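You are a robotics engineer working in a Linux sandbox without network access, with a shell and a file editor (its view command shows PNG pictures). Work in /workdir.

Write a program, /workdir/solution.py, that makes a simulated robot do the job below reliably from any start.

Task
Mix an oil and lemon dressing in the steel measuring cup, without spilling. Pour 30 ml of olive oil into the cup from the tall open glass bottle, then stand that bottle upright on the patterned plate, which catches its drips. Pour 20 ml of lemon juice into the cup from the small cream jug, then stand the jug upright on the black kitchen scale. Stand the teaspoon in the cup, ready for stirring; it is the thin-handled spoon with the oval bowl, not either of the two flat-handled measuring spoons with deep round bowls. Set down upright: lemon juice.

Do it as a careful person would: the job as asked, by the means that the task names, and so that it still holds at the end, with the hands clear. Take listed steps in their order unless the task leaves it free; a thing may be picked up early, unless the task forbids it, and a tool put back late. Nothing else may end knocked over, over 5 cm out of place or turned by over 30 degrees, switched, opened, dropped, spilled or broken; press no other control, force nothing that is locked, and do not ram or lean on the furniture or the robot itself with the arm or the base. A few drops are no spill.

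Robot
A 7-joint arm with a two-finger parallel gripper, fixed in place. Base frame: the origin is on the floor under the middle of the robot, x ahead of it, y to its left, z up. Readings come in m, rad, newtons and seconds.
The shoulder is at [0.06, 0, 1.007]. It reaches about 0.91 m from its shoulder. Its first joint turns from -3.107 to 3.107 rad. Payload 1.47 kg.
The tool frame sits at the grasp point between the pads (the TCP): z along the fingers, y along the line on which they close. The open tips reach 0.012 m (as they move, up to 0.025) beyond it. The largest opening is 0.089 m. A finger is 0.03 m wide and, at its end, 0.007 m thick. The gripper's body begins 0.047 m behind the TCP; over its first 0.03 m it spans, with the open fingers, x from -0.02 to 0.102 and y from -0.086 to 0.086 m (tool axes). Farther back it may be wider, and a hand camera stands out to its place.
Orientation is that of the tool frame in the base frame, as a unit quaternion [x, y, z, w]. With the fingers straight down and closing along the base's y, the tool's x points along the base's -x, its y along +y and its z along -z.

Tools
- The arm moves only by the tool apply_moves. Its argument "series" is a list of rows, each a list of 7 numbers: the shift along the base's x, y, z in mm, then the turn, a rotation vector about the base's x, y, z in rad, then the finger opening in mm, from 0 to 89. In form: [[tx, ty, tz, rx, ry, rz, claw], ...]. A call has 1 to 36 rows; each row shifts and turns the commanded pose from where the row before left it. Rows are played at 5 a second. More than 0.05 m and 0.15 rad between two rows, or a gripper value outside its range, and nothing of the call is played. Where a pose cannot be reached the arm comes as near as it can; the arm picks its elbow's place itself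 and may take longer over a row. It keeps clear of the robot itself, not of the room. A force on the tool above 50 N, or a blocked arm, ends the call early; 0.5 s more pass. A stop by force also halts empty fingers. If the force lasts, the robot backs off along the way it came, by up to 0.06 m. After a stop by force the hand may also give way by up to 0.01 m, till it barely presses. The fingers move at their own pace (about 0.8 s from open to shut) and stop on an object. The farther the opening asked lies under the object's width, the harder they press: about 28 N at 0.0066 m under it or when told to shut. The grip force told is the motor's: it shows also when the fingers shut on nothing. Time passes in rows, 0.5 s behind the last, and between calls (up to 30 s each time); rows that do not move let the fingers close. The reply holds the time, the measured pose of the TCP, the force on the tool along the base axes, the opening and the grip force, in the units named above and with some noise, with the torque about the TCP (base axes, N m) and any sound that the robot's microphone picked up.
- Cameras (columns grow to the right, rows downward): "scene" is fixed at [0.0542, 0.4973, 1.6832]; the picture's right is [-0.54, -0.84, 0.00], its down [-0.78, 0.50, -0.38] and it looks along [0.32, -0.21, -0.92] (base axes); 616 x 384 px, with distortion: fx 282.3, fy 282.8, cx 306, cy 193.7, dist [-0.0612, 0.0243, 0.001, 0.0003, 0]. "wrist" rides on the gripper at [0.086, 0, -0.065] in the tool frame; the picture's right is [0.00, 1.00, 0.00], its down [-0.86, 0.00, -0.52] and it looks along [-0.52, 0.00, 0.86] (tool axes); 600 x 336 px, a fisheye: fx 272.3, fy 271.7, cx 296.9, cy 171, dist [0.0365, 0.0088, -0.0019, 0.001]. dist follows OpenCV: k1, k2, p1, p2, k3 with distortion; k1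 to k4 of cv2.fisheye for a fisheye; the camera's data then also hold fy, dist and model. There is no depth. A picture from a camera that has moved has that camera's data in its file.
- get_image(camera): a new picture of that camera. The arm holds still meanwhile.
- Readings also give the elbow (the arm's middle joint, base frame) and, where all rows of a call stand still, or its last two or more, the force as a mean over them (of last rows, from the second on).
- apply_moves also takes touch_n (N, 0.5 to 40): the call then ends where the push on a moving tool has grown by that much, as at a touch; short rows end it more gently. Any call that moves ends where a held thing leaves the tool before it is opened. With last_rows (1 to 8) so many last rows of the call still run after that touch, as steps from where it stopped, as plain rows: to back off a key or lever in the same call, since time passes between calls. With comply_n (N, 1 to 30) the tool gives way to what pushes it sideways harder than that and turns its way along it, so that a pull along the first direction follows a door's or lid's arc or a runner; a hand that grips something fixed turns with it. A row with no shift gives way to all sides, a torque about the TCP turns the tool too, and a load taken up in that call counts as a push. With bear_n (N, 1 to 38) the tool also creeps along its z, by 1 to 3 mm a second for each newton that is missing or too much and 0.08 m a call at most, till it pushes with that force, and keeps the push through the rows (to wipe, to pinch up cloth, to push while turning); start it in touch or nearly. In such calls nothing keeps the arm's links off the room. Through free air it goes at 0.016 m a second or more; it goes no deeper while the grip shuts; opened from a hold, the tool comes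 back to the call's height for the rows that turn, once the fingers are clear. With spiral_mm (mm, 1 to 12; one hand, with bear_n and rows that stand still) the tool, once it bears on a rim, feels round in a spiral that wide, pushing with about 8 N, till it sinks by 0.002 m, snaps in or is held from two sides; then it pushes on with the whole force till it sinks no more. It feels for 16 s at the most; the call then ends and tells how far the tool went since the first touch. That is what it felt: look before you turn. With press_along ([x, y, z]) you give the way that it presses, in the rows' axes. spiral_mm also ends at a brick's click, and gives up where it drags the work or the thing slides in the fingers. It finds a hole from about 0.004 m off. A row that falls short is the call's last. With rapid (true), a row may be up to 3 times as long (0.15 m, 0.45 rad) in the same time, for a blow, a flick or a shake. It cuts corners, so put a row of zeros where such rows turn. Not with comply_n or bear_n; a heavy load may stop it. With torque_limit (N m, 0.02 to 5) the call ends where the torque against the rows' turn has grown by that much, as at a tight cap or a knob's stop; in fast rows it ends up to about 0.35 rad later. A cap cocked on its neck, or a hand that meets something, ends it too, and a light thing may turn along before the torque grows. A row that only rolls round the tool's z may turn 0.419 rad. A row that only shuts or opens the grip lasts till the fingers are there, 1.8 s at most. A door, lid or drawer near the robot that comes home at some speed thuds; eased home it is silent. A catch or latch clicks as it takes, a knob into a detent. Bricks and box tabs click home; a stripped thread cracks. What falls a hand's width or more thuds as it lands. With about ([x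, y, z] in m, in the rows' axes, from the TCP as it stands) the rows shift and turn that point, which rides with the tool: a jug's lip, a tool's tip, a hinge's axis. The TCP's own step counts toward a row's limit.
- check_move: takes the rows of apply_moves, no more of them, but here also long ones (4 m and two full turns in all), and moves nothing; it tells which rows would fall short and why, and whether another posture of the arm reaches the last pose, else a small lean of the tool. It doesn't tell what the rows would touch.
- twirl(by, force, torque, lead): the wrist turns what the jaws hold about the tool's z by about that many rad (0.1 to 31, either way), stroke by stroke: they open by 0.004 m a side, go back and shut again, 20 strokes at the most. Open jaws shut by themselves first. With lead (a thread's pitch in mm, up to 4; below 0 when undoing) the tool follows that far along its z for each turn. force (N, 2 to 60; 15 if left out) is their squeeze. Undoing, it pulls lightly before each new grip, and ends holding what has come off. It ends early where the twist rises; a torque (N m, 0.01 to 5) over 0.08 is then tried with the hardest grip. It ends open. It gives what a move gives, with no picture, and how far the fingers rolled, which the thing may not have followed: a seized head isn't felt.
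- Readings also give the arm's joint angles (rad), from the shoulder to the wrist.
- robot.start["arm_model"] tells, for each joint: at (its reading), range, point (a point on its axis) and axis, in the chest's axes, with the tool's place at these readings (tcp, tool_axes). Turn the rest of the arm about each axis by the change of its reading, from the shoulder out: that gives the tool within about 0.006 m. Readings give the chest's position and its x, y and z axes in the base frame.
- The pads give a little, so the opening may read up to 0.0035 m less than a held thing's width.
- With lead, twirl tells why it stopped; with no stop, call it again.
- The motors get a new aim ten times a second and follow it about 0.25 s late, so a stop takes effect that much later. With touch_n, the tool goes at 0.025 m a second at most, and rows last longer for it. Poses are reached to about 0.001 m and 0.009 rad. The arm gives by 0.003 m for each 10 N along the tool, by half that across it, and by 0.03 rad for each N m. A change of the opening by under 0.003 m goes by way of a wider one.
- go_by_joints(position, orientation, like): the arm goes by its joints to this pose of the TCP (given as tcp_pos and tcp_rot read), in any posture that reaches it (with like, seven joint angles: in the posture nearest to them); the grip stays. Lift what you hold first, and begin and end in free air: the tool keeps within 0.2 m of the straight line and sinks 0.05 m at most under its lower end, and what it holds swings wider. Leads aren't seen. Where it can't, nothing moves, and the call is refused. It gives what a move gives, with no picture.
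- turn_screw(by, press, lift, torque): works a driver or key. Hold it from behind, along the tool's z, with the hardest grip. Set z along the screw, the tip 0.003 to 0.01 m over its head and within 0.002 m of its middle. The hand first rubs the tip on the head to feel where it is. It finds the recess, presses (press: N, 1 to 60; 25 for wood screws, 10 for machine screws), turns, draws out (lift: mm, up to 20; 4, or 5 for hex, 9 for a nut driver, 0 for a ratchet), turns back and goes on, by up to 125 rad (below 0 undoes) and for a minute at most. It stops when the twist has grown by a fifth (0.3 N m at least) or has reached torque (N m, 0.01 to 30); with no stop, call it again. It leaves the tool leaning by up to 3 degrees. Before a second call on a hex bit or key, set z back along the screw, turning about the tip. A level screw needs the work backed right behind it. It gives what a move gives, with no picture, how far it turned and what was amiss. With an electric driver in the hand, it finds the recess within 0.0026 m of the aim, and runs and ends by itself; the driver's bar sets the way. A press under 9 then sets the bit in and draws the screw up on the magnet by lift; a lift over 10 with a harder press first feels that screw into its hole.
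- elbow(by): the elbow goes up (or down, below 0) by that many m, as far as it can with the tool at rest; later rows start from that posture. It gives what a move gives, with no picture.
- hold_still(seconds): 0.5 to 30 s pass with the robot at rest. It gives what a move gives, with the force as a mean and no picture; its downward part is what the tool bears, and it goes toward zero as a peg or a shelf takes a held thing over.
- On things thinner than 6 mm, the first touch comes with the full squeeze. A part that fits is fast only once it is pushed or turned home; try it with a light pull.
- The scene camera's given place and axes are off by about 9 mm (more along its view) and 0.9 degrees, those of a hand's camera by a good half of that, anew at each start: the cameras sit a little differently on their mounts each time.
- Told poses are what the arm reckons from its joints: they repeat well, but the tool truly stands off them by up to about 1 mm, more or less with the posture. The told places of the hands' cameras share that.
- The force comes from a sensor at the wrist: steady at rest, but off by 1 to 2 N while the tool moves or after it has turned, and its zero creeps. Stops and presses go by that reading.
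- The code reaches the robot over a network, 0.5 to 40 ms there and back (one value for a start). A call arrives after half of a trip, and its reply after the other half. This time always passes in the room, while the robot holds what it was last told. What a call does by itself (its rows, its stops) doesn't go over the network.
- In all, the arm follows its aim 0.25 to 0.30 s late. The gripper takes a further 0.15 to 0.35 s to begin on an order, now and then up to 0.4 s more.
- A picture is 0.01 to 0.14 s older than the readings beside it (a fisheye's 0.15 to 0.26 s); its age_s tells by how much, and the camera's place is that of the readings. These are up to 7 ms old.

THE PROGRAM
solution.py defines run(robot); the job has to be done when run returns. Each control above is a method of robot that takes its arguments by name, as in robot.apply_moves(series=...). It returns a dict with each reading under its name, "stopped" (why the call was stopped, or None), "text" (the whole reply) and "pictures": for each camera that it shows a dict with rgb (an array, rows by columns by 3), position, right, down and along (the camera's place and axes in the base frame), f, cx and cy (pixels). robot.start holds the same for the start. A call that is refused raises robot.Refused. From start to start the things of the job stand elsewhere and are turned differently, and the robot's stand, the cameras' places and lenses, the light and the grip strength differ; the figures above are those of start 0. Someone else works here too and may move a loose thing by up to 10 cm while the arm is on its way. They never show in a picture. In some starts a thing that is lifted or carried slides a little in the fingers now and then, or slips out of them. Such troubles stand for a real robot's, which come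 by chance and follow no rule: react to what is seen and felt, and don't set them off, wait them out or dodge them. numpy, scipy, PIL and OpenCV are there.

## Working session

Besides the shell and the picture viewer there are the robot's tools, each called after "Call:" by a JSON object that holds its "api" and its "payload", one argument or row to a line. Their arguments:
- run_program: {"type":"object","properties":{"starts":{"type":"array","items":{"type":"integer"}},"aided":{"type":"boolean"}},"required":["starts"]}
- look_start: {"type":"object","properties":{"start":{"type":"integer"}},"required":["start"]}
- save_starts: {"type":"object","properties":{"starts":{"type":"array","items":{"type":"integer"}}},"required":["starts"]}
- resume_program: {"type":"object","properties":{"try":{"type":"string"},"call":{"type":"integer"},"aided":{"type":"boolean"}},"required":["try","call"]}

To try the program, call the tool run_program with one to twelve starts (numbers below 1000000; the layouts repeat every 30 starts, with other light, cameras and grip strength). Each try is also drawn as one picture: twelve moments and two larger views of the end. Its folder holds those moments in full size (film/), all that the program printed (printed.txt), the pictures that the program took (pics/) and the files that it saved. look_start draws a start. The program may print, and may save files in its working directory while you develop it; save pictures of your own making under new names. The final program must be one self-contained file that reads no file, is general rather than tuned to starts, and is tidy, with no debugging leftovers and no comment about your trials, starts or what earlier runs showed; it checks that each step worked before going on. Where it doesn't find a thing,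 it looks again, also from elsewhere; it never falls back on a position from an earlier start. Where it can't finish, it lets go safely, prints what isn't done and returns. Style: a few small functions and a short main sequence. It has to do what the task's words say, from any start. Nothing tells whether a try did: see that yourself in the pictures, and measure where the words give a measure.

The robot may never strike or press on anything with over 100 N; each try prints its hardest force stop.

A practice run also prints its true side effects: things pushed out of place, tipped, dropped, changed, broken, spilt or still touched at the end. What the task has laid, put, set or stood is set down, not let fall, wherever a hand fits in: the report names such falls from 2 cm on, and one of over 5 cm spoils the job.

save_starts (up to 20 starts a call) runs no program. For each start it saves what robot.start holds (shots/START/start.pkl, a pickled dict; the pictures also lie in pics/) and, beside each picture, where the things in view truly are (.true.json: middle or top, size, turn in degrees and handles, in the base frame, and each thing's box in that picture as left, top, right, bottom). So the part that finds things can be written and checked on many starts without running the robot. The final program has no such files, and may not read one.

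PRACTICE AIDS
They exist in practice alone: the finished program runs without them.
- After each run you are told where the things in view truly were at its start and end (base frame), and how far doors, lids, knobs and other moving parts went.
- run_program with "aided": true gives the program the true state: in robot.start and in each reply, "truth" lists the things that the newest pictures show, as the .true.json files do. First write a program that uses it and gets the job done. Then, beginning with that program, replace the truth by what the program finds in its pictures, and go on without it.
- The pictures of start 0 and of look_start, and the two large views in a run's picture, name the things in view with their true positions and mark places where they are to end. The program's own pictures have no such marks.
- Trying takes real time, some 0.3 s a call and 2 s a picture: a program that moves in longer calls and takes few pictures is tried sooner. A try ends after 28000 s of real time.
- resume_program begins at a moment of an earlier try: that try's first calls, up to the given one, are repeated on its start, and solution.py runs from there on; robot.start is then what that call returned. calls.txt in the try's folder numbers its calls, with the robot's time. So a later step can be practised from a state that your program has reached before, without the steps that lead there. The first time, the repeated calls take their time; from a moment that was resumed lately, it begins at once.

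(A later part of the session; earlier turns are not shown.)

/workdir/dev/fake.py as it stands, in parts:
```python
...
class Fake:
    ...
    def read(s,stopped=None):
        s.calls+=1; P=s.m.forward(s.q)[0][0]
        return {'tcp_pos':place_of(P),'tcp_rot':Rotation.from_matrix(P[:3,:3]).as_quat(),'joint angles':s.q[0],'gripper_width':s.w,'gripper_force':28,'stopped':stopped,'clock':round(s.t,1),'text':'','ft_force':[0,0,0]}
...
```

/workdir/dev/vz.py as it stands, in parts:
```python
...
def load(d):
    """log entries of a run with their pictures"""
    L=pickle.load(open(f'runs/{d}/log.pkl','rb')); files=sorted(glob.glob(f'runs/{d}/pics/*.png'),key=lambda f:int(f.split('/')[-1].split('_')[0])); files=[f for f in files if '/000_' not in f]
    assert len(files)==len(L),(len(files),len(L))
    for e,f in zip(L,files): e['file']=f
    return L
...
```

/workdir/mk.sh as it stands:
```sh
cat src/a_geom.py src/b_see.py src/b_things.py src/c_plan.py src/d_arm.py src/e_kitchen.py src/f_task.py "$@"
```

```bash
cd /workdir; cat dev/log.py dev/e6.py dev/e5.py dev/fake.py dev/vz.py dev/ih.py
```

```text
import pickle, traceback
np.set_printoptions(precision=4, suppress=True, linewidth=170)
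def truth_poses(truth):
    T={x['name']:x for x in truth}; out={}
    for key,n,off,add in (('bottle','olive oil bottle',0,0),('cup','steel measuring cup',0.015,0),('jug','lemon juice jug',-0.019,np.pi),('plate','salad plate',0,0),('scale','kitchen scale pan',0,np.pi/2),('spoon','teaspoon',0,0),('salt','salt dish',0,0)):
        if n in T:
            t=T[n]; c=t.get('centre',t.get('top')); z=t['foot_top_z'][0] if 'foot_top_z' in t and key!='scale' else COUNTER
            out[key]=shift(c[0],c[1],z)@turn(Z,t['yaw']*DEG)@shift(off,0,0)@turn(Z,add)
    if 'kitchen scale' in T and 'scale' not in out:
        t=T['kitchen scale']; out['scale']=shift(*t['centre'][:2],COUNTER)@turn(Z,t['yaw']*DEG+np.pi/2)@shift(0.018,0,0)
    return out
class Logged(Cook):
    def __init__(self,robot):
        super().__init__(robot); self.log=[]; self.true=truth_poses(robot.start.get('truth') or [])
    def shoot(self,camera):
        time.sleep(0.4)
        r=self.arm.robot.get_image(camera=camera); p=r['pictures'][camera]
        new=truth_poses(r.get('truth') or [])
        for n,P in new.items():
            if n in self.true and n!=self.held and norm(place_of(P)-place_of(self.true[n]))>0.004: print('  truth moved',n,place_of(P)-place_of(self.true[n]),'t',self.arm.reading['clock'])
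        self.true.update(new)
        tag='/'.join(f.name for f in traceback.extract_stack()[:-1] if f.filename==traceback.extract_stack()[-1].filename and f.name not in('run','<lambda>','<module>','wrist_picture','scene_picture'))
        self.log.append(dict({k:v for k,v in p.items() if k!='rgb'},sum=int(p['rgb'].sum()),cam=camera,tag=tag,truth=r.get('truth'),true=dict(self.true),poses=dict(self.poses),held=self.held,grip=self.grip,hand=self.hand(),pose=self.arm.pose,mount=self.mount,read={k:v for k,v in self.arm.reading.items() if k not in('pictures','truth','arm_model')}))
        return p
    def save(self): pickle.dump(self.log,open('log.pkl','wb'))
class Aided(Logged):
    def identify(self,pictures):
        old=self.poses.get('bottle'); self.poses=dict(self.true); sc=self.poses['scale']; self.poses['bowl']=sc@shift(-0.203,-0.47,0); self.poses.setdefault('salt',sc@shift(0,-0.24,0))
    def locate(self,name,pictures):
        P=self.true[name]
        if name=='bottle': P=shift(place_of(P)-place_of(self.poses[name]))@self.poses[name]
        self.poses[name]=P
    def check_hold(self):
        self.shoot('wrist')
    def dose(self,liquid,spot):
        arm=self.arm
        look=self.viewpoints(place_of(self.poses['cup'])+0.04*Z,44,(54*DEG,64*DEG),(0.11,0.22),(liquid.poised+4)*DEG).best().goal[0]
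        home=arm.pose; arm.go([look]); self.shoot('wrist')
        for a in (84.5,85.3,85.7,85.3) if liquid.vessel=='bottle' else (66,69,72,75):
            spot=shift((place_of(self.true['cup'])-place_of(spot))*(1,1,0))@spot
            self.log[-1]['leaned']=self.tip(liquid,spot,a); arm.go([look]); self.shoot('wrist')
        arm.go([home])
def run(robot):
    c=Aided(robot)
    juice=Liquid('jug','scale',20,(0.033,0,0.1),0.085,45,65,4,4,80)
    try:
        c.survey(); c.pour(juice); c.set_down('scale'); print('done',c.arm.reading['clock'])
    except Exception: print(traceback.format_exc()[-400:]); print(c.arm.reading['text'][-200:]); c.shoot('wrist'); c.shoot('scene')
    finally: c.save()
class Aided(Logged):
    def identify(self,pictures):
        old=self.poses.get('bottle'); self.poses=dict(self.true); sc=self.poses['scale']; self.poses['bowl']=sc@shift(-0.203,-0.47,0); self.poses.setdefault('salt',sc@shift(0,-0.24,0))
    def locate(self,name,pictures):
        P=self.true[name]
        if name=='bottle': P=shift(place_of(P)-place_of(self.poses[name]))@self.poses[name]
        self.poses[name]=P
    def check_hold(self):
        self.shoot('wrist'); print('hold',self.held,self.arm.width(),self.arm.reading['gripper_force'],[ (t['centre'],t['yaw'],t['tilt']) for t in self.log[-1]['truth'] if self.held in t['name'] and 'meas' not in t['name']],place_of(self.arm.measured()@inv(self.grip)))
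    def dose(self,liquid,spot):
        arm=self.arm
        look=self.viewpoints(place_of(self.poses['cup'])+0.04*Z,44,(54*DEG,64*DEG),(0.11,0.22),(liquid.poised+4)*DEG).best().goal[0]
        home=arm.pose; arm.go([look]); self.shoot('wrist'); time.sleep(1); self.shoot('wrist')
        for a in (84.5,85.3,85.7,85.3) if liquid.vessel=='bottle' else (64,67,69,71):
            spot=shift((place_of(self.true['cup'])-place_of(spot))*(1,1,0))@spot
            print('tip',a,self.tip(liquid,spot,a),arm.width(),arm.reading['clock']); arm.go([look]); self.shoot('wrist')
        arm.go([home])
def run(robot):
    c=Aided(robot)
    oil=Liquid('bottle','plate',30,(0.015,0,0.268),0.27,62,83.5,7.4,31,89)
    juice=Liquid('jug','scale',20,(0.033,0,0.1),0.085,45,65,4,4,82)
    try:
        for L in (oil,juice):
            c.survey(); print('surveyed',c.arm.reading['clock']); c.pour(L); c.set_down(L.stand); print('done',L.vessel,c.arm.reading['clock'])
        c.survey(); c.stand_spoon(); c.survey()
    except Exception: print(traceback.format_exc()[-1200:]); print(c.arm.reading['text'][-900:]); c.shoot('wrist'); c.shoot('scene')
    finally: c.save()
# kinematic stand-in for the robot, to try the planning offline
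import json,sys
class Fake:
    class Refused(Exception): pass
    def __init__(s,S):
        s.start=pickle.load(open(f'shots/{S}/start.pkl','rb')); s.m=ArmModel(s.start); s.q=np.array([s.start['joint angles']]); s.pose=s.m.forward(s.q)[0][0]; s.t=0; s.w=0.089; s.calls=0; s.pics=0
        T=[]
        for c in ('scene','wrist'):
            t=json.load(open(f'shots/{S}/pics/000_{c}.true.json')); T+=t if isinstance(t,list) else t['things']
        s.start['truth']=T; s.cook=None
    def read(s,stopped=None):
        s.calls+=1; P=s.m.forward(s.q)[0][0]
        return {'tcp_pos':place_of(P),'tcp_rot':Rotation.from_matrix(P[:3,:3]).as_quat(),'joint angles':s.q[0],'gripper_width':s.w,'gripper_force':28,'stopped':stopped,'clock':round(s.t,1),'text':'','ft_force':[0,0,0]}
    def apply_moves(s,series,touch_n=None):
        assert 1<=len(series)<=36
        for r in series:
            r=np.array(r); assert norm(r[:3])<=50 and norm(r[3:6])<=0.15,r
            s.pose=moved(s.pose,r[:3]/1000,r[3:6]); s.q,e=s.m.reach(s.q,s.pose[None],3); s.t+=0.2
        s.w=r[6]/1000
        if s.w==0:
            c=s.cook; n=c.held or min(WIDTHS,key=lambda n:norm((place_of(c.poses[n])-place_of(s.pose@inv(c.grip))))); s.w=WIDTHS[n]
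        s.t+=0.5
        return s.read('the force on the tool changed' if touch_n==3 else None)
    def go_by_joints(s,position,orientation,like):
        s.t+=0.5+np.abs(s.q-like).max()/0.7; s.q=np.array([like]); s.pose=s.m.forward(s.q)[0][0]; return s.read()
    def hold_still(s,seconds): s.t+=seconds+0.5; return s.read()
    def get_image(s,camera):
        s.pics+=1; c=s.cook
        if c.held: c.true[c.held]=None
        else:
            for n,P in c.true.items():
                if P is None: c.true[n]=c.poses[n]
        return {'pictures':{camera:s.start['pictures'][camera]},'truth':[]}
if __name__=='__main__':
    time.sleep=lambda t:None
    Aided.wrist_picture=lambda s:s.shoot('wrist'); Aided.scene_picture=lambda s:s.shoot('scene'); Picture=lambda *a,**k:None
    Aided.save=lambda s:None
    init=Aided.__init__
    def ini(s,r): init(s,r); r.cook=s; s.mount=np.eye(4)
    Aided.__init__=ini
    pl=Cook.plan; LEGS=[]; fo=Routes.follow
    def follow(s,name,*a,**k):
        LEGS.append((name,len(s))); fo(s,name,*a,**k)
    Routes.follow=follow
    def plan(*a):
        t=time.time()
        try: r=pl(*a)
        except Trouble: print('   PLAN FAIL',traceback.extract_stack()[-2].name,LEGS[-7:]); raise
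        if hasattr(r,'first_grip'): G=r.first_grip[0]; print('   plan %.1fs free %.2f cost %.2f'%(time.time()-t,r.freedom[0],r.cost[0]),'tool z',G[:3,2].round(2),'x',G[:3,0].round(1))
        return r
    Cook.plan=staticmethod(plan)
    _p=print
    def print(*a):
        if a[0] not in('hold','tip','touch','surveyed'): _p(*a)
    for S in sys.argv[1:]:
        f=Fake(S); t=time.time(); print('START',S); run(f); print('END',S,'robot %.0f s, %d calls, %d pics, cpu %.0f'%(f.t,f.calls,f.pics,time.time()-t))
import sys,pickle,json,glob,time; sys.path[:0]=['.','dev']
for f in ('a_geom','b_see','b_things','c_plan'):
    try: exec(open(f'src/{f}.py').read())
    except FileNotFoundError: pass
from mont import mont
np.set_printoptions(precision=4,suppress=True,linewidth=170)
def tool_of(r): return shift(r['tcp_pos'])@turn(Rotation.from_quat(r['tcp_rot']).as_rotvec())
def overlay(p,items,k=1,gain=1.0,centre=None,half=70):
    im=np.clip(p.data['rgb'][...,::-1]*gain,0,255).astype('u1'); o=0
    if centre is not None:
        c=p.pixel(np.array(centre)); u,v=int(np.clip(c.real,-100,700)),int(np.clip(c.imag,-100,480)); im=cv2.copyMakeBorder(im,300,300,300,300,0)[v-half+300:v+half+300,u-half+300:u+half+300]; o=(u-half)+1j*(v-half)
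    im=cv2.resize(im,None,fx=k,fy=k,interpolation=cv2.INTER_CUBIC)
    for sh,pose,col in items:
        P,D,ok=sh.edges(pose[None],p.position,1)
        for z in (p.pixel(P[ok])-o+0.5+0.5j)*k-0.5-0.5j:
            if abs(z)<1e4: cv2.circle(im,(int(round(z.real)),int(round(z.imag))),1 if k>1.5 else 0,col,-1)
    return im
def truth_poses(truth):
    T={x['name']:x for x in truth}; out={}
    for key,n,off,add in (('bottle','olive oil bottle',0,0),('cup','steel measuring cup',0.015,0),('jug','lemon juice jug',-0.019,np.pi),('plate','salad plate',0,0),('scale','kitchen scale pan',0,np.pi/2),('spoon','teaspoon',0,0),('salt','salt dish',0,0),('big','big measuring spoon',0,0),('small','small measuring spoon',0,0)):
        if n in T:
            t=T[n]; c=t.get('centre',t.get('top')); z=t['foot_top_z'][0] if 'foot_top_z' in t and key!='scale' else COUNTER
            out[key]=shift(c[0],c[1],z)@turn(Z,t['yaw']*DEG)@shift(off,0,0)@turn(Z,add)
    if 'kitchen scale' in T and 'scale' not in out:
        t=T['kitchen scale']; out['scale']=shift(*t['centre'][:2],COUNTER)@turn(Z,t['yaw']*DEG+np.pi/2)@shift(0.018,0,0)
    return out
def layout(S):
    W={}
    for c in ('scene','wrist'):
        t=json.load(open(f'shots/{S}/pics/000_{c}.true.json')); W.update(truth_poses(t if isinstance(t,list) else t['things']))
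    return W
def load(d):
    """log entries of a run with their pictures"""
    L=pickle.load(open(f'runs/{d}/log.pkl','rb')); files=sorted(glob.glob(f'runs/{d}/pics/*.png'),key=lambda f:int(f.split('/')[-1].split('_')[0])); files=[f for f in files if '/000_' not in f]
    assert len(files)==len(L),(len(files),len(L))
    for e,f in zip(L,files): e['file']=f
    return L
def rgb(e):
    if 'rgb' not in e: e['rgb']=cv2.imread(e['file'])[...,::-1].copy()
    return e
def pic(e,mount=None,balls=True):
    rgb(e)
    if e['cam']=='scene': return Picture(e)
    return Picture(e,mount if mount is not None else e['mount'] if e['mount'] is not None else np.eye(4),carried_balls(e['pose'],e['hand']) if balls else ())
exec(open('/workdir/dev/vz.py').read())
N=dict(bottle='olive oil bottle',jug='lemon juice jug',spoon='teaspoon'); C=dict(bottle=(0,0,0.134),jug=(-0.019,0,0.05),spoon=(0,0,0.007))
for d in sys.argv[1:]:
    print(d)
    for e in pickle.load(open(f'runs/{d}/log.pkl','rb')):
        if e['held']:
            T=[t for t in e['truth'] if t['name']==N[e['held']]]
            if not T: continue
            P=tool_of(e['read'])@inv(e['grip']); off=(inv(P)@np.r_[T[0]['centre'],1])[:3]-C[e['held']]
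            print('  %6.1f %-6s %-28s'%(e['read']['clock'],e['held'],e['tag'][-28:]),(off*1000).round(0),'tilt',T[0]['tilt'],'model %.0f'%(np.arccos(P[2,2])/DEG),'w %.1f'%(1000*e['read']['gripper_width']),'tq',e['read']['wrist_torque'])
```

```bash
cd /workdir; sh mk.sh dev/log.py dev/e6.py > solution.py; python3 -c "import solution" && echo ok
```

```text
ok
```

Call:
{"api": "run_program", "payload": {
  "starts": [3,4,5,7,9,10,15,22,27,1],
  "aided": true
}}

```text
start 3: the program ran to its end; ended at 125 s after 72 calls; force stops 0; side effects: none; picture: runs/011_start3/film.png
truly, at the start (base frame, m): olive oil bottle middle [0.304, 0.106, 1.034], turned -38.0 degrees; steel measuring cup middle [0.194, 0.309, 0.932], turned 33.0 degrees; salad plate middle [0.265, 0.654, 0.911], turned -45.0 degrees; lemon juice jug middle [0.015, 0.591, 0.95], turned -92.0 degrees; kitchen scale pan top [0.582, 0.66, 0.918], turned -45.0 degrees; teaspoon middle [0.525, 0.26, 0.907], turned -19.0 degrees; big measuring spoon middle [0.394, 0.405, 0.909], turned -45.0 degrees
truly, at the end (base frame, m): olive oil bottle middle [0.304, 0.106, 1.034], turned -38.0 degrees; steel measuring cup middle [0.194, 0.309, 0.932], turned 33.0 degrees; salad plate middle [0.265, 0.654, 0.911], turned -45.0 degrees; lemon juice jug middle [0.56, 0.666, 0.968], turned 158.0 degrees; kitchen scale pan top [0.582, 0.66, 0.918], turned -45.0 degrees; teaspoon middle [0.525, 0.26, 0.907], turned -19.0 degrees; kitchen scale tare button middle [0.547, 0.548, 0.919], slid to -0.0 (shut 0.0, open 0.002); kitchen scale middle [0.569, 0.647, 0.909], turned -45.0 degrees; small measuring spoon middle [0.436, 0.448, 0.906], turned -45.0 degrees; big measuring spoon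 middle [0.394, 0.405, 0.909], turned -45.0 degrees; salt dish middle [0.721, 0.382, 0.923], turned -45.0 degrees; lid middle [0.509, 0.863, 0.959], turned -40.0 degrees; salad box middle [0.509, 0.863, 0.93], turned -40.0 degrees; salt shaker middle [0.887, 0.513, 0.944], turned -45.0 degrees; pepper mill middle [0.951, 0.464, 0.99], turned -45.0 degrees; tongs middle [0.192, 0.807, 0.915], turned 45.0 degrees
truly, parts that move: kitchen scale tare button slides from 0 (shut) to 2 (open) mm: -0 at the start, -0 to -0 on the way, -0 at the end; top drawer slides from 0 (shut) to 475 (open) mm: 0 at the start, 0 to 0 on the way, 0 at the end; second drawer slides from 0 (shut) to 475 (open) mm: 0 at the start, 0 to 0 on the way, 0 at the end
touch [ 0.0008 -0.0003  0.0081]
  truth moved jug [-0.0053  0.0001 -0.034 ] t 124.6
done 124.6

start 4: the program ran to its end; ended at 163 s after 93 calls; force stops 0; side effects: none; picture: runs/011_start4/film.png
truly, at the start (base frame, m): olive oil bottle middle [0.506, 0.137, 1.034], turned 134.0 degrees; steel measuring cup middle [0.348, 0.193, 0.932], turned -44.0 degrees; salad plate middle [0.327, 0.65, 0.911], turned -132.0 degrees; lemon juice jug middle [0.168, 0.389, 0.95], turned -46.0 degrees; kitchen scale pan top [0.575, 0.576, 0.918], turned -45.0 degrees; teaspoon middle [0.626, 0.338, 0.907], turned -92.0 degrees
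truly, at the end (base frame, m): olive oil bottle middle [0.506, 0.137, 1.034], turned 134.0 degrees; steel measuring cup middle [0.348, 0.193, 0.932], turned -44.0 degrees; salad plate middle [0.327, 0.65, 0.911], turned -132.0 degrees; lemon juice jug middle [0.555, 0.579, 0.968], turned 177.0 degrees; teaspoon middle [0.626, 0.338, 0.907], turned -92.0 degrees; kitchen scale tare button middle [0.541, 0.463, 0.919], slid to -0.0 (shut 0.0, open 0.002); kitchen scale middle [0.563, 0.563, 0.909], turned -45.0 degrees; small measuring spoon middle [0.43, 0.363, 0.906], turned -45.0 degrees; salt dish middle [0.756, 0.417, 0.923], turned -45.0 degrees; big measuring spoon middle [0.388, 0.321, 0.909], turned -45.0 degrees; salt shaker middle [0.881, 0.429, 0.944], turned -45.0 degrees; pepper mill middle [0.945, 0.379, 0.99], turned -45.0 degrees; lid middle [0.544, 0.898, 0.959], turned -40.0 degrees; salad box middle [0.544, 0.898, 0.93], turned -40.0 degrees; grey bowl middle [0.764, 0.1, 0.946], turned -45.0 degrees
truly, parts that move: kitchen scale tare button slides from 0 (shut) to 2 (open) mm: -0 at the start, -0 to -0 on the way, -0 at the end; top drawer slides from 0 (shut) to 475 (open) mm: 0 at the start, 0 to 0 on the way, 0 at the end
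touch [ 0.0008 -0.0003  0.001 ]
  truth moved jug [ 0.     0.001 -0.012] t 55.3
touch [-0.0006  0.0003 -0.    ]
  truth moved jug [ 0.     0.001 -0.045] t 162.3
done 162.3

start 5: the program ran to its end; ended at 126 s after 73 calls; force stops 0; side effects: none; picture: runs/011_start5/film.png
truly, at the start (base frame, m): olive oil bottle middle [0.496, 0.112, 1.034], turned -66.0 degrees; steel measuring cup middle [0.296, 0.294, 0.932], turned -93.0 degrees; salad plate middle [0.277, 0.566, 0.911], turned -45.0 degrees; lemon juice jug middle [0.065, 0.379, 0.95], turned -45.0 degrees; kitchen scale pan top [0.597, 0.644, 0.918], turned -45.0 degrees; teaspoon middle [0.628, 0.448, 0.907], turned -139.0 degrees; big measuring spoon middle [0.41, 0.389, 0.909], turned -45.0 degrees; small measuring spoon middle [0.452, 0.432, 0.906], turned -45.0 degrees
truly, at the end (base frame, m): olive oil bottle middle [0.496, 0.112, 1.034], turned -66.0 degrees; steel measuring cup middle [0.296, 0.294, 0.932], turned -93.0 degrees; salad plate middle [0.277, 0.566, 0.911], turned -45.0 degrees; lemon juice jug middle [0.579, 0.65, 0.968], turned 159.0 degrees; kitchen scale pan top [0.597, 0.644, 0.918], turned -45.0 degrees; kitchen scale tare button middle [0.563, 0.532, 0.919], slid to -0.0 (shut 0.0, open 0.002); kitchen scale middle [0.585, 0.632, 0.909], turned -45.0 degrees; small measuring spoon middle [0.452, 0.432, 0.906], turned -45.0 degrees; big measuring spoon middle [0.41, 0.389, 0.909], turned -45.0 degrees; salt dish middle [0.721, 0.382, 0.923], turned -45.0 degrees; lid middle [0.509, 0.863, 0.959], turned -40.0 degrees; salad box middle [0.509, 0.863, 0.93], turned -40.0 degrees; salt shaker middle [0.903, 0.497, 0.944], turned -45.0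 degrees; pepper mill middle [0.966, 0.448, 0.99], turned -45.0 degrees; pak choi leaf middle [0.794, 0.207, 0.911], turned -174.0 degrees
truly, parts that move: kitchen scale tare button slides from 0 (shut) to 2 (open) mm: -0 at the start, -0 to -0 on the way, -0 at the end; top drawer slides from 0 (shut) to 475 (open) mm: 0 at the start, 0 to 0 on the way, 0 at the end
touch [-0.0004 -0.0005  0.0013]
  truth moved jug [-0.001 -0.001 -0.043] t 125.5
done 125.5

start 7: the program ran to its end; ended at 129 s after 73 calls; force stops 0; side effects: none; picture: runs/011_start7/film.png
truly, at the start (base frame, m): olive oil bottle middle [0.037, -0.602, 1.034], turned -39.0 degrees; steel measuring cup middle [0.114, -0.371, 0.932], turned -41.0 degrees; salad plate middle [0.576, -0.343, 0.911], turned -135.0 degrees; lemon juice jug middle [0.418, -0.137, 0.95], turned -150.0 degrees; kitchen scale pan top [0.582, -0.66, 0.918], turned -135.0 degrees; teaspoon middle [0.204, -0.647, 0.907], turned -169.0 degrees; big measuring spoon middle [0.327, -0.472, 0.909], turned -135.0 degrees
truly, at the end (base frame, m): olive oil bottle middle [0.037, -0.602, 1.034], turned -39.0 degrees; steel measuring cup middle [0.114, -0.371, 0.932], turned -41.0 degrees; salad plate middle [0.576, -0.343, 0.911], turned -135.0 degrees; lemon juice jug middle [0.596, -0.642, 0.968], turned 43.0 degrees; kitchen scale pan top [0.582, -0.66, 0.918], turned -135.0 degrees; teaspoon middle [0.204, -0.647, 0.907], turned -169.0 degrees; kitchen scale tare button middle [0.47, -0.625, 0.919], slid to -0.0 (shut 0.0, open 0.002); kitchen scale middle [0.569, -0.647, 0.909], turned -135.0 degrees; small measuring spoon middle [0.37, -0.514, 0.906], turned -135.0 degrees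; big measuring spoon middle [0.327, -0.472, 0.909], turned -135.0 degrees; lid middle [0.792, -0.58, 0.959], turned -130.0 degrees; salt dish middle [0.311, -0.792, 0.923], turned -135.0 degrees; salad box middle [0.792, -0.58, 0.93], turned -130.0 degrees; salt shaker middle [0.435, -0.965, 0.944], turned -135.0 degrees; tongs middle [0.736, -0.262, 0.915], turned -45.0 degrees
truly, parts that move: top drawer slides from 0 (shut) to 475 (open) mm: 0 at the start, 0 to 0 on the way, 0 at the end; kitchen scale tare button slides from 0 (shut) to 2 (open) mm: -0 at the start, -0 to -0 on the way, -0 at the end; second drawer slides from 0 (shut) to 475 (open) mm: 0 at the start, 0 to 0 on the way, 0 at the end
touch [ 0.0001 -0.0005  0.0128]
  truth moved jug [ 0.0033  0.0074 -0.027 ] t 128.9
done 128.9

start 9: the program ran to its end; ended at 131 s after 72 calls; force stops 0; side effects: none; picture: runs/011_start9/film.png
truly, at the start (base frame, m): olive oil bottle middle [0.525, -0.014, 1.034], turned -168.0 degrees; steel measuring cup middle [0.361, 0.13, 0.932], turned -101.0 degrees; salad plate middle [0.234, 0.62, 0.911], turned -52.0 degrees; lemon juice jug middle [0.07, 0.425, 0.95], turned -6.0 degrees; kitchen scale pan top [0.578, 0.663, 0.918], turned -45.0 degrees; teaspoon middle [0.519, 0.228, 0.907], turned 127.0 degrees
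truly, at the end (base frame, m): olive oil bottle middle [0.525, -0.014, 1.034], turned -168.0 degrees; salad plate middle [0.234, 0.62, 0.911], turned -52.0 degrees; lemon juice jug middle [0.592, 0.645, 0.968], turned -40.0 degrees; teaspoon middle [0.519, 0.228, 0.907], turned 127.0 degrees; kitchen scale tare button middle [0.544, 0.551, 0.919], slid to -0.0 (shut 0.0, open 0.002); kitchen scale middle [0.565, 0.651, 0.909], turned -45.0 degrees; salt dish middle [0.65, 0.453, 0.923], turned -45.0 degrees; lid middle [0.438, 0.934, 0.959], turned -40.0 degrees; salad box middle [0.438, 0.934, 0.93], turned -40.0 degrees; salt shaker middle [0.884, 0.517, 0.944], turned -45.0 degrees
truly, parts that move: kitchen scale tare button slides from 0 (shut) to 2 (open) mm: -0 at the start, -0 to -0 on the way, -0 at the end; top drawer slides from 0 (shut) to 475 (open) mm: 0 at the start, 0 to 0 on the way, 0 at the end; second drawer slides from 0 (shut) to 475 (open) mm: 0 at the start, 0 to 0 on the way, 0 at the end
touch [ 0.     -0.0001  0.0105]
  truth moved jug [ 0.0019 -0.0071 -0.03  ] t 130.5
done 130.5

start 10: the program ran to its end; ended at 48 s after 33 calls; force stops 0; side effects: lemon jug is still touched; picture: runs/011_start10/film.png
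truly, at the start (base frame, m): olive oil bottle middle [0.382, -0.589, 1.034], turned 59.0 degrees; steel measuring cup middle [0.323, -0.278, 0.932], turned -155.0 degrees; salad plate middle [0.653, 0.147, 0.911], turned 7.0 degrees; lemon juice jug middle [0.455, 0.013, 0.95], turned 93.0 degrees; kitchen scale pan top [0.878, -0.148, 0.918], turned -90.0 degrees; teaspoon middle [0.696, -0.425, 0.907], turned 11.0 degrees; big measuring spoon middle [0.565, -0.196, 0.909], turned -90.0 degrees; small measuring spoon middle [0.625, -0.195, 0.906], turned -90.0 degrees
truly, at the end (base frame, m): olive oil bottle middle [0.382, -0.589, 1.034], turned 59.0 degrees; steel measuring cup middle [0.323, -0.278, 0.932], turned -155.0 degrees; salad plate middle [0.653, 0.147, 0.911], turned 7.0 degrees; lemon juice jug middle [0.202, -0.099, 1.091], turned 94.0 degrees; kitchen scale pan top [0.878, -0.148, 0.918], turned -90.0 degrees; teaspoon middle [0.696, -0.425, 0.907], turned 11.0 degrees; big measuring spoon middle [0.565, -0.196, 0.909], turned -90.0 degrees
truly, parts that move: top drawer slides from 0 (shut) to 475 (open) mm: 0 at the start, 0 to 0 on the way, 0 at the end; second drawer slides from 0 (shut) to 475 (open) mm: 0 at the start, 0 to 0 on the way, 0 at the end; kitchen scale tare button slides from 0 (shut) to 2 (open) mm: -0 at the start, -0 to -0 on the way, -0 at the end
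k (most recent call last):
  File "solution.py", line 898, in run
    c.survey(); c.pour(juice); c.set_down('scale'); print('done',c.arm.reading['clock'])
                ~~~~~~^^^^^^^
  File "solution.py", line 798, in pour
    route = self.plan(self.routes, *stages)
  File "solution.py", line 733, in plan
    raise Trouble("the arm has no clear way")
<run_path>.Trouble: the arm has no clear way

, 2.065]
elbow: [-0.1929, 0.069, 1.148]
joints allow a turn about the tool's z of: [1.571, -5.411]
chest position: [0.0002, 0.0, 1.0071]
chest axes: [[1.0, 0.0, 0.0], [0.0, 1.0, 0.0], [0.0, 0.0, 1.0]]

start 15: the program ran to its end; ended at 161 s after 87 calls; force stops 0; side effects: none; picture: runs/011_start15/film.png
truly, at the start (base frame, m): olive oil bottle middle [0.35, -0.22, 1.034], turned -174.0 degrees; steel measuring cup middle [0.488, -0.215, 0.932], turned -91.0 degrees; salad plate middle [0.705, 0.372, 0.911], turned -87.0 degrees; lemon juice jug middle [0.338, 0.3, 0.95], turned 39.0 degrees; kitchen scale pan top [0.878, 0.021, 0.918], turned -90.0 degrees; teaspoon middle [0.748, -0.25, 0.907], turned 2.0 degrees; big measuring spoon middle [0.565, -0.027, 0.909], turned -90.0 degrees; small measuring spoon middle [0.625, -0.026, 0.906], turned -90.0 degrees
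truly, at the end (base frame, m): olive oil bottle middle [0.35, -0.22, 1.034], turned -174.0 degrees; steel measuring cup middle [0.488, -0.215, 0.932], turned -91.0 degrees; salad plate middle [0.705, 0.372, 0.911], turned -87.0 degrees; lemon juice jug middle [0.859, 0.009, 0.968], turned -129.0 degrees; teaspoon middle [0.748, -0.25, 0.907], turned 2.0 degrees; kitchen scale middle [0.86, 0.021, 0.909], turned -90.0 degrees; kitchen scale tare button middle [0.774, -0.034, 0.919], slid to -0.0 (shut 0.0, open 0.002); small measuring spoon middle [0.625, -0.026, 0.906], turned -90.0 degrees; salt dish middle [0.78, -0.14, 0.923], turned -90.0 degrees; big measuring spoon middle [0.565, -0.027, 0.909], turned -90.0 degrees; lid middle [0.97, 0.35, 0.959], turned -85.0 degrees; salad box middle [0.97, 0.35, 0.93], turned -85.0 degrees; salt shaker middle [0.99, -0.299, 0.944], turned -90.0 degrees
truly, parts that move: top drawer slides from 0 (shut) to 475 (open) mm: 0 at the start, 0 to 0 on the way, 0 at the end; second drawer slides from 0 (shut) to 475 (open) mm: 0 at the start, 0 to 0 on the way, 0 at the end; kitchen scale tare button slides from 0 (shut) to 2 (open) mm: -0 at the start, -0 to -0 on the way, -0 at the end
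touch [-0.0002 -0.0007  0.0004]
  truth moved jug [ 0.     0.    -0.013] t 55.4
touch [0.0019 0.0004 0.0124]
  truth moved jug [-0.008   0.0001 -0.027 ] t 160.9
done 160.9

start 22: the program ran to its end; ended at 174 s after 96 calls; force stops 0; side effects: none; picture: runs/011_start22/film.png
truly, at the start (base frame, m): olive oil bottle middle [0.53, 0.127, 1.034], turned 104.0 degrees; steel measuring cup middle [0.297, 0.254, 0.932], turned -138.0 degrees; salad plate middle [0.252, 0.592, 0.911], turned 140.0 degrees; lemon juice jug middle [0.02, 0.504, 0.95], turned 149.0 degrees; kitchen scale pan top [0.571, 0.571, 0.918], turned -45.0 degrees; teaspoon middle [0.585, 0.373, 0.907], turned -127.0 degrees; big measuring spoon middle [0.383, 0.316, 0.909], turned -45.0 degrees; small measuring spoon middle [0.425, 0.358, 0.906], turned -45.0 degrees; kitchen scale tare button middle [0.536, 0.458, 0.919], slid to -0.0 (shut 0.0, open 0.002)
truly, at the end (base frame, m): olive oil bottle middle [0.53, 0.127, 1.034], turned 104.0 degrees; steel measuring cup middle [0.297, 0.254, 0.932], turned -138.0 degrees; salad plate middle [0.252, 0.592, 0.911], turned 140.0 degrees; lemon juice jug middle [0.565, 0.55, 0.968], turned -91.0 degrees; kitchen scale pan top [0.571, 0.571, 0.918], turned -45.0 degrees; teaspoon middle [0.585, 0.373, 0.907], turned -127.0 degrees; kitchen scale middle [0.558, 0.558, 0.909], turned -45.0 degrees; kitchen scale tare button middle [0.536, 0.458, 0.919], slid to -0.0 (shut 0.0, open 0.002); small measuring spoon middle [0.425, 0.358, 0.906], turned -45.0 degrees; big measuring spoon middle [0.383, 0.316, 0.909], turned -45.0 degrees; lid middle [0.544, 0.898, 0.959], turned -40.0 degrees; salad box middle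 [0.544, 0.898, 0.93], turned -40.0 degrees; salt dish middle [0.757, 0.417, 0.923], turned -45.0 degrees; salt shaker middle [0.876, 0.424, 0.944], turned -45.0 degrees
truly, parts that move: kitchen scale tare button slides from 0 (shut) to 2 (open) mm: -0 at the start, -0 to -0 on the way, -0 at the end; top drawer slides from 0 (shut) to 475 (open) mm: 0 at the start, 0 to 0 on the way, 0 at the end; second drawer slides from 0 (shut) to 475 (open) mm: 0 at the start, 0 to 0 on the way, 0 at the end
touch [ 0.0002 -0.0005  0.0005]
  truth moved jug [ 0.001  0.001 -0.012] t 61.8
touch [-0.0007  0.      0.0108]
  truth moved jug [-0.003  -0.0049 -0.029 ] t 173.4
done 173.4

start 27: the program ran to its end; ended at 174 s after 94 calls; force stops 0; side effects: none; picture: runs/011_start27/film.png
truly, at the start (base frame, m): olive oil bottle middle [0.431, -0.246, 1.034], turned 49.0 degrees; steel measuring cup middle [0.333, -0.105, 0.932], turned 6.0 degrees; salad plate middle [0.594, 0.224, 0.911], turned 7.0 degrees; lemon juice jug middle [0.311, 0.341, 0.95], turned 67.0 degrees; kitchen scale pan top [0.773, 0.0, 0.918], turned -90.0 degrees; teaspoon middle [0.693, -0.234, 0.907], turned -103.0 degrees; big measuring spoon middle [0.46, -0.048, 0.909], turned -90.0 degrees; small measuring spoon middle [0.52, -0.047, 0.906], turned -90.0 degrees; kitchen scale tare button middle [0.669, -0.055, 0.919], slid to -0.0 (shut 0.0, open 0.002)
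truly, at the end (base frame, m): olive oil bottle middle [0.431, -0.246, 1.034], turned 49.0 degrees; steel measuring cup middle [0.333, -0.105, 0.932], turned 6.0 degrees; salad plate middle [0.594, 0.224, 0.911], turned 7.0 degrees; lemon juice jug middle [0.751, -0.008, 0.968], turned -150.0 degrees; teaspoon middle [0.693, -0.234, 0.907], turned -103.0 degrees; kitchen scale middle [0.755, 0.0, 0.909], turned -90.0 degrees; kitchen scale tare button middle [0.669, -0.055, 0.919], slid to -0.0 (shut 0.0, open 0.002); lid middle [0.97, 0.25, 0.959], turned -85.0 degrees; salad box middle [0.97, 0.25, 0.93], turned -85.0 degrees; small measuring spoon middle [0.52, -0.047, 0.906], turned -90.0 degrees; big measuring spoon middle [0.46, -0.048, 0.909], turned -90.0 degrees; salt dish middle [0.78, -0.24, 0.923], turned -90.0 degrees; tongs middle [0.706, 0.434, 0.915], turned 0.0 degrees; top drawer middle [0.492, 0.3, 0.779], slid to 0.0 (shut 0.0, open 0.475); salt shaker middle [0.885, -0.32, 0.944], turned -90.0 degrees; whisk middle [0.72, 0.53, 0.92], turned 0.0 degrees
truly, parts that move: kitchen scale tare button slides from 0 (shut) to 2 (open) mm: -0 at the start, -0 to -0 on the way, -0 at the end; top drawer slides from 0 (shut) to 475 (open) mm: 0 at the start, 0 to 0 on the way, 0 at the end; second drawer slides from 0 (shut) to 475 (open) mm: 0 at the start, 0 to 0 on the way, 0 at the end
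touch [-0.0003 -0.0004  0.0014]
  truth moved jug [ 0.     0.    -0.011] t 62.2
touch [ 0.0007 -0.      0.0132]
  truth moved jug [-0.007   0.0009 -0.026 ] t 173.7
done 173.7

start 1: the program ran to its end; ended at 129 s after 72 calls; force stops 0; side effects: none; picture: runs/011_start1/film.png
truly, at the start (base frame, m): olive oil bottle middle [0.326, -0.327, 1.034], turned -133.0 degrees; steel measuring cup middle [0.327, -0.178, 0.932], turned 1.0 degrees; salad plate middle [0.549, 0.263, 0.911], turned 4.0 degrees; lemon juice jug middle [0.306, 0.062, 0.95], turned 167.0 degrees; kitchen scale pan top [0.751, 0.0, 0.918], turned -90.0 degrees; teaspoon middle [0.557, -0.203, 0.907], turned 17.0 degrees; big measuring spoon middle [0.438, -0.048, 0.909], turned -90.0 degrees
truly, at the end (base frame, m): olive oil bottle middle [0.326, -0.327, 1.034], turned -133.0 degrees; steel measuring cup middle [0.327, -0.178, 0.932], turned 1.0 degrees; salad plate middle [0.549, 0.263, 0.911], turned 4.0 degrees; lemon juice jug middle [0.737, -0.011, 0.968], turned -144.0 degrees; teaspoon middle [0.557, -0.203, 0.907], turned 17.0 degrees; kitchen scale middle [0.733, 0.0, 0.909], turned -90.0 degrees; kitchen scale tare button middle [0.647, -0.055, 0.919], slid to -0.0 (shut 0.0, open 0.002); small measuring spoon middle [0.498, -0.047, 0.906], turned -90.0 degrees; lid middle [0.92, 0.25, 0.959], turned -85.0 degrees; salad box middle [0.92, 0.25, 0.93], turned -85.0 degrees; big measuring spoon middle [0.438, -0.048, 0.909], turned -90.0 degrees; salt dish middle [0.73, -0.24, 0.923], turned -90.0 degrees; tongs middle [0.656, 0.434, 0.915], turned 0.0 degrees; top drawer middle [0.442, 0.3, 0.779], slid to 0.0 (shut 0.0, open 0.475); salt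 shaker middle [0.863, -0.32, 0.944], turned -90.0 degrees
truly, parts that move: kitchen scale tare button slides from 0 (shut) to 2 (open) mm: -0 at the start, -0 to -0 on the way, -0 at the end; top drawer slides from 0 (shut) to 475 (open) mm: 0 at the start, 0 to 0 on the way, 0 at the end; second drawer slides from 0 (shut) to 475 (open) mm: 0 at the start, 0 to 0 on the way, 0 at the end
touch [ 0.0003  0.0008 -0.0005]
  truth moved jug [-0.0002  0.0003 -0.046 ] t 128.1
done 128.1
```

```bash
cd /workdir; python3 dev/ih.py 011_start3 011_start7 011_start15 011_start1 011_start27 | cut -c1-130
```

```text
011_start3
    37.9 jug    pour/take                    [ 0. -0. -0.] tilt 0 model 0 w 72.7 tq [0.03, 0.02, -0.04]
    40.9 jug    pour/take/check_hold         [ 0. -0. -0.] tilt 0 model 0 w 72.7 tq [0.01, 0.08, 0.02]
    48.3 jug    pour/find_again              [ 1. -1.  0.] tilt 19 model 19 w 72.7 tq [0.07, 0.07, -0.05]
    48.3 jug    pour/find_again              [ 1. -1.  0.] tilt 19 model 19 w 72.7 tq [0.07, 0.07, -0.05]
    56.8 jug    pour/dose                    [ 1. -1. -0.] tilt 45 model 45 w 72.7 tq [0.04, 0.04, -0.03]
    66.4 jug    pour/dose                    [ 1. -1. -0.] tilt 45 model 45 w 72.7 tq [0.05, 0.02, -0.07]
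    76.2 jug    pour/dose                    [ 1. -1. -0.] tilt 45 model 45 w 72.7 tq [0.03, 0.04, -0.03]
    86.1 jug    pour/dose                    [ 1. -1. -1.] tilt 45 model 45 w 72.7 tq [0.05, 0.0, -0.04]
    96.5 jug    pour/dose                    [ 1. -2. -3.] tilt 47 model 45 w 71.6 tq [0.04, 0.03, -0.03]
   106.6 jug    set_down/find_again          [ 1. -2. -4.] tilt 11 model 9 w 70.7 tq [0.22, 0.04, -0.08]
   106.6 jug    set_down/find_again          [ 1. -2. -4.] tilt 11 model 9 w 70.7 tq [0.22, 0.04, -0.08]
   113.1 jug    set_down                     [-0. -1. -5.] tilt 5 model 0 w 70.7 tq [0.33, -0.05, 0.18]
   113.1 jug    set_down                     [-0. -1. -5.] tilt 6 model 0 w 70.7 tq [0.33, -0.05, 0.18]
011_start7
    40.3 jug    pour/take                    [ 0.  0. -1.] tilt 0 model 0 w 72.9 tq [0.01, 0.06, 0.0]
    43.2 jug    pour/take/check_hold         [ 0.  1. -4.] tilt 4 model 0 w 71.1 tq [0.0, -0.02, -0.01]
    52.4 jug    pour/find_again              [ 1.  1. -5.] tilt 15 model 12 w 71.1 tq [-0.03, 0.08, 0.02]
    52.4 jug    pour/find_again              [ 1.  1. -4.] tilt 15 model 12 w 71.1 tq [-0.03, 0.08, 0.02]
    62.5 jug    pour/dose                    [ 2.  1. -4.] tilt 50 model 47 w 71.1 tq [-0.05, 0.07, 0.02]
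    71.9 jug    pour/dose                    [ 1.  1. -5.] tilt 52 model 47 w 70.5 tq [-0.1, 0.02, -0.06]
    81.7 jug    pour/dose                    [ 1.  0. -5.] tilt 52 model 47 w 70.5 tq [-0.08, 0.0, -0.02]
    91.6 jug    pour/dose                    [ 1.  1. -5.] tilt 52 model 47 w 70.5 tq [-0.07, 0.06, 0.01]
   101.8 jug    pour/dose                    [ 1.  1. -6.] tilt 54 model 47 w 69.9 tq [-0.05, 0.02, 0.0]
   113.3 jug    set_down/find_again          [ 2.  0. -8.] tilt 24 model 15 w 69.9 tq [-0.07, 0.05, -0.06]
   113.3 jug    set_down/find_again          [ 2.  0. -8.] tilt 24 model 15 w 69.9 tq [-0.07, 0.05, -0.06]
   118.1 jug    set_down                     [ 3.  1. -8.] tilt 10 model 0 w 69.9 tq [-0.04, 0.09, -0.06]
   118.1 jug    set_down                     [ 3. -0. -8.] tilt 10 model 0 w 69.9 tq [-0.04, 0.09, -0.06]
011_start15
    38.5 jug    pour/turn_jug/take           [-1.  0. -0.] tilt 0 model 0 w 69.3 tq [0.01, -0.02, 0.0]
    39.9 jug    our/turn_jug/take/check_hold [-3. -1. -0.] tilt 0 model 0 w 69.3 tq [-0.01, 0.03, 0.0]
    46.9 jug    pour/turn_jug                [-1. -0. -0.] tilt 0 model 0 w 69.3 tq [0.02, -0.03, 0.0]
    72.4 jug    pour/take                    [ 1. -0. -0.] tilt 0 model 0 w 72.8 tq [-0.01, 0.03, -0.06]
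    75.4 jug    pour/take/check_hold         [ 1. -0. -0.] tilt 0 model 0 w 72.8 tq [0.0, -0.02, -0.02]
    83.1 jug    pour/find_again              [ 1.  1. -5.] tilt 20 model 17 w 70.8 tq [-0.1, 0.0, -0.04]
    83.1 jug    pour/find_again              [ 1.  1. -5.] tilt 20 model 17 w 70.8 tq [-0.1, 0.0, -0.04]
    93.1 jug    pour/dose                    [ 1.  1. -5.] tilt 44 model 41 w 70.8 tq [-0.13, 0.06, 0.04]
   103.0 jug    pour/dose                    [ 1.  2. -7.] tilt 46 model 41 w 70.0 tq [-0.13, 0.05, 0.04]
   113.1 jug    pour/dose                    [ 1.  3. -6.] tilt 46 model 41 w 69.5 tq [-0.14, 0.06, 0.02]
   123.4 jug    pour/dose                    [ 1.  2. -6.] tilt 46 model 41 w 69.5 tq [-0.13, 0.06, 0.02]
   134.1 jug    pour/dose                    [ 1.  3. -6.] tilt 47 model 41 w 69.5 tq [-0.11, 0.04, 0.05]
   145.0 jug    set_down/find_again          [ 1.  3. -7.] tilt 21 model 11 w 69.5 tq [-0.09, -0.03, -0.02]
   145.0 jug    set_down/find_again          [ 1.  3. -7.] tilt 21 model 11 w 69.5 tq [-0.09, -0.03, -0.02]
   150.2 jug    set_down                     [ 1.  3. -6.] tilt 12 model 0 w 69.5 tq [-0.03, -0.02, -0.04]
   150.2 jug    set_down                     [ 1.  3. -6.] tilt 12 model 0 w 69.5 tq [-0.03, -0.02, -0.04]
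011_start1
    39.7 jug    pour/take                    [ 1. -0.  0.] tilt 0 model 0 w 73.6 tq [-0.07, 0.0, 0.0]
    42.8 jug    pour/take/check_hold         [ 1. -0. -0.] tilt 0 model 0 w 73.6 tq [-0.04, 0.0, 0.0]
    48.0 jug    pour/find_again              [ 1. -1.  1.] tilt 8 model 8 w 73.6 tq [0.06, -0.09, 0.08]
    48.0 jug    pour/find_again              [ 1. -1.  1.] tilt 8 model 8 w 73.6 tq [0.06, -0.09, 0.08]
    58.6 jug    pour/dose                    [ 1. -1.  0.] tilt 47 model 47 w 73.6 tq [0.17, -0.24, 0.13]
    68.2 jug    pour/dose                    [ 1. -1.  0.] tilt 47 model 47 w 73.6 tq [0.16, -0.24, 0.15]
    78.0 jug    pour/dose                    [ 1. -2.  0.] tilt 47 model 47 w 73.6 tq [0.14, -0.21, 0.14]
    88.0 jug    pour/dose                    [ 1. -1. -0.] tilt 47 model 47 w 73.6 tq [0.13, -0.19, 0.13]
    98.4 jug    pour/dose                    [ 1. -1.  0.] tilt 47 model 47 w 73.2 tq [0.19, -0.24, 0.11]
   110.0 jug    set_down/find_again          [ 1. -1.  1.] tilt 18 model 19 w 73.2 tq [0.12, -0.13, 0.16]
   110.0 jug    set_down/find_again          [ 1. -1.  1.] tilt 18 model 19 w 73.2 tq [0.12, -0.13, 0.16]
   116.2 jug    set_down                     [ 1. -2.  1.] tilt 0 model 0 w 73.2 tq [-0.06, -0.14, 0.13]
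   116.2 jug    set_down                     [ 1. -2.  1.] tilt 0 model 0 w 73.2 tq [-0.06, -0.14, 0.13]
011_start27
    44.8 jug    pour/turn_jug/take           [ 0. -0. -1.] tilt 0 model 0 w 68.4 tq [0.0, -0.02, 0.0]
    46.2 jug    our/turn_jug/take/check_hold [ 0. -1. -0.] tilt 0 model 0 w 68.4 tq [-0.02, 0.0, -0.01]
    53.9 jug    pour/turn_jug                [ 1.  0. -1.] tilt 1 model 0 w 68.4 tq [0.41, -0.7, 0.0]
    86.6 jug    pour/take                    [ 1. -0.  0.] tilt 0 model 0 w 73.3 tq [0.0, -0.03, 0.01]
    89.6 jug    pour/take/check_hold         [ 1.  1. -0.] tilt 0 model 0 w 73.3 tq [0.0, -0.03, -0.01]
    95.8 jug    pour/find_again              [1. 0. 0.] tilt 10 model 9 w 73.3 tq [0.02, -0.01, 0.03]
    95.8 jug    pour/find_again              [1. 0. 0.] tilt 10 model 9 w 73.3 tq [0.02, -0.01, 0.03]
   105.7 jug    pour/dose                    [ 1. -0.  1.] tilt 46 model 46 w 73.3 tq [-0.05, -0.04, 0.02]
   115.3 jug    pour/dose                    [1. 0. 1.] tilt 46 model 46 w 73.3 tq [-0.06, -0.07, 0.09]
   125.2 jug    pour/dose                    [ 2. -0.  1.] tilt 45 model 46 w 73.3 tq [-0.03, -0.06, 0.04]
   135.8 jug    pour/dose                    [ 1.  1. -6.] tilt 50 model 46 w 70.0 tq [-0.05, -0.09, 0.1]
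   146.0 jug    pour/dose                    [ 1.  2. -6.] tilt 50 model 46 w 70.0 tq [-0.04, -0.07, 0.04]
   157.2 jug    set_down/find_again          [ 0.  4. -7.] tilt 23 model 9 w 69.3 tq [0.01, -0.08, 0.09]
   157.2 jug    set_down/find_again          [ 0.  4. -7.] tilt 23 model 9 w 69.3 tq [0.01, -0.08, 0.09]
   162.9 jug    set_down                     [ 1.  4. -6.] tilt 14 model 0 w 69.3 tq [0.0, -0.04, 0.04]
   162.9 jug    set_down                     [ 1.  4. -6.] tilt 14 model 0 w 69.3 tq [0.0, -0.04, 0.04]
```

View /workdir/runs/011_start7/film.png

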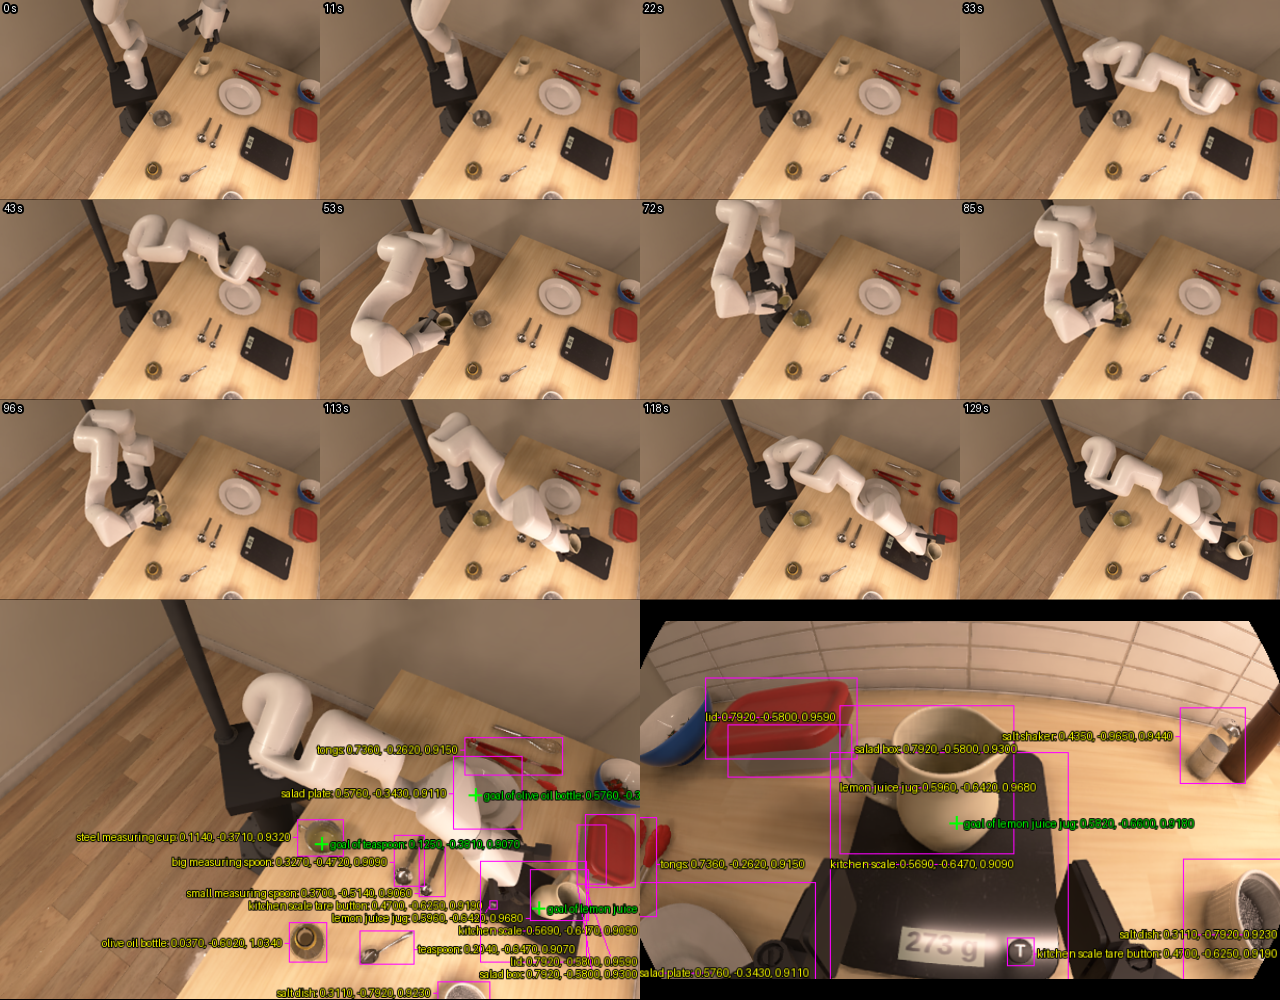

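```bash
cd /workdir; cat mont.py zoom.py; cat > dev/sh.py <<'E'
# montage of a run's pictures: python3 dev/sh.py RUN tagpart [cols] [scale]
exec(open('/workdir/dev/vz.py').read())
L=load(sys.argv[1]); ims=[]; k=float(sys.argv[4]) if len(sys.argv)>4 else 1
for i,e in enumerate(L):
    if any(t in e['tag'] for t in sys.argv[2].split(',')) and e['cam']=='wrist':
        im=cv2.resize(cv2.imread(e['file']),None,fx=k,fy=k,interpolation=cv2.INTER_AREA); cv2.putText(im,'%d %s'%(i,e['tag'][-22:]),(5,14),0,0.45,(0,255,0),1); ims.append(im)
c=int(sys.argv[3]) if len(sys.argv)>3 else 3
while len(ims)%c: ims.append(ims[0]*0)
cv2.imwrite('v/s.png',np.vstack([np.hstack(ims[i:i+c]) for i in range(0,len(ims),c)]))
E
python3 dev/sh.py 011_start15 take,dose,set_down,find 3 0.8
```

```text
import sys, numpy as np, cv2
def mont(ims, cols, out):
    h=max(i.shape[0] for i in ims); w=max(i.shape[1] for i in ims)
    rows=(len(ims)+cols-1)//cols
    M=np.zeros((rows*h,cols*w,3),np.uint8)
    for k,i in enumerate(ims):
        if i.ndim==2: i=cv2.cvtColor(i,cv2.COLOR_GRAY2BGR)
        M[k//cols*h:k//cols*h+i.shape[0],k%cols*w:k%cols*w+i.shape[1]]=i
    cv2.imwrite(out,M)
if __name__=='__main__':
    for g in range(3):
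        ims=[]
        for s in range(g*10,g*10+10):
            i=cv2.imread(f'shots/{s}/pics/000_scene.png')
            cv2.putText(i,str(s),(5,25),0,0.8,(0,255,0),2); ims.append(i)
        mont(ims,3,f'v/scenes{g}.png')
import sys,pickle,cv2,numpy as np
from mont import mont
def crop(s,cx,cy,h,k=3,g=1.0):
    i=s['rgb'][...,::-1]; i=cv2.copyMakeBorder(i,200,200,200,200,0)[cy-h+200:cy+h+200,cx-h+200:cx+h+200]
    i=np.clip(i*g,0,255).astype('u1')
    return cv2.resize(i,None,fx=k,fy=k,interpolation=cv2.INTER_CUBIC)
```

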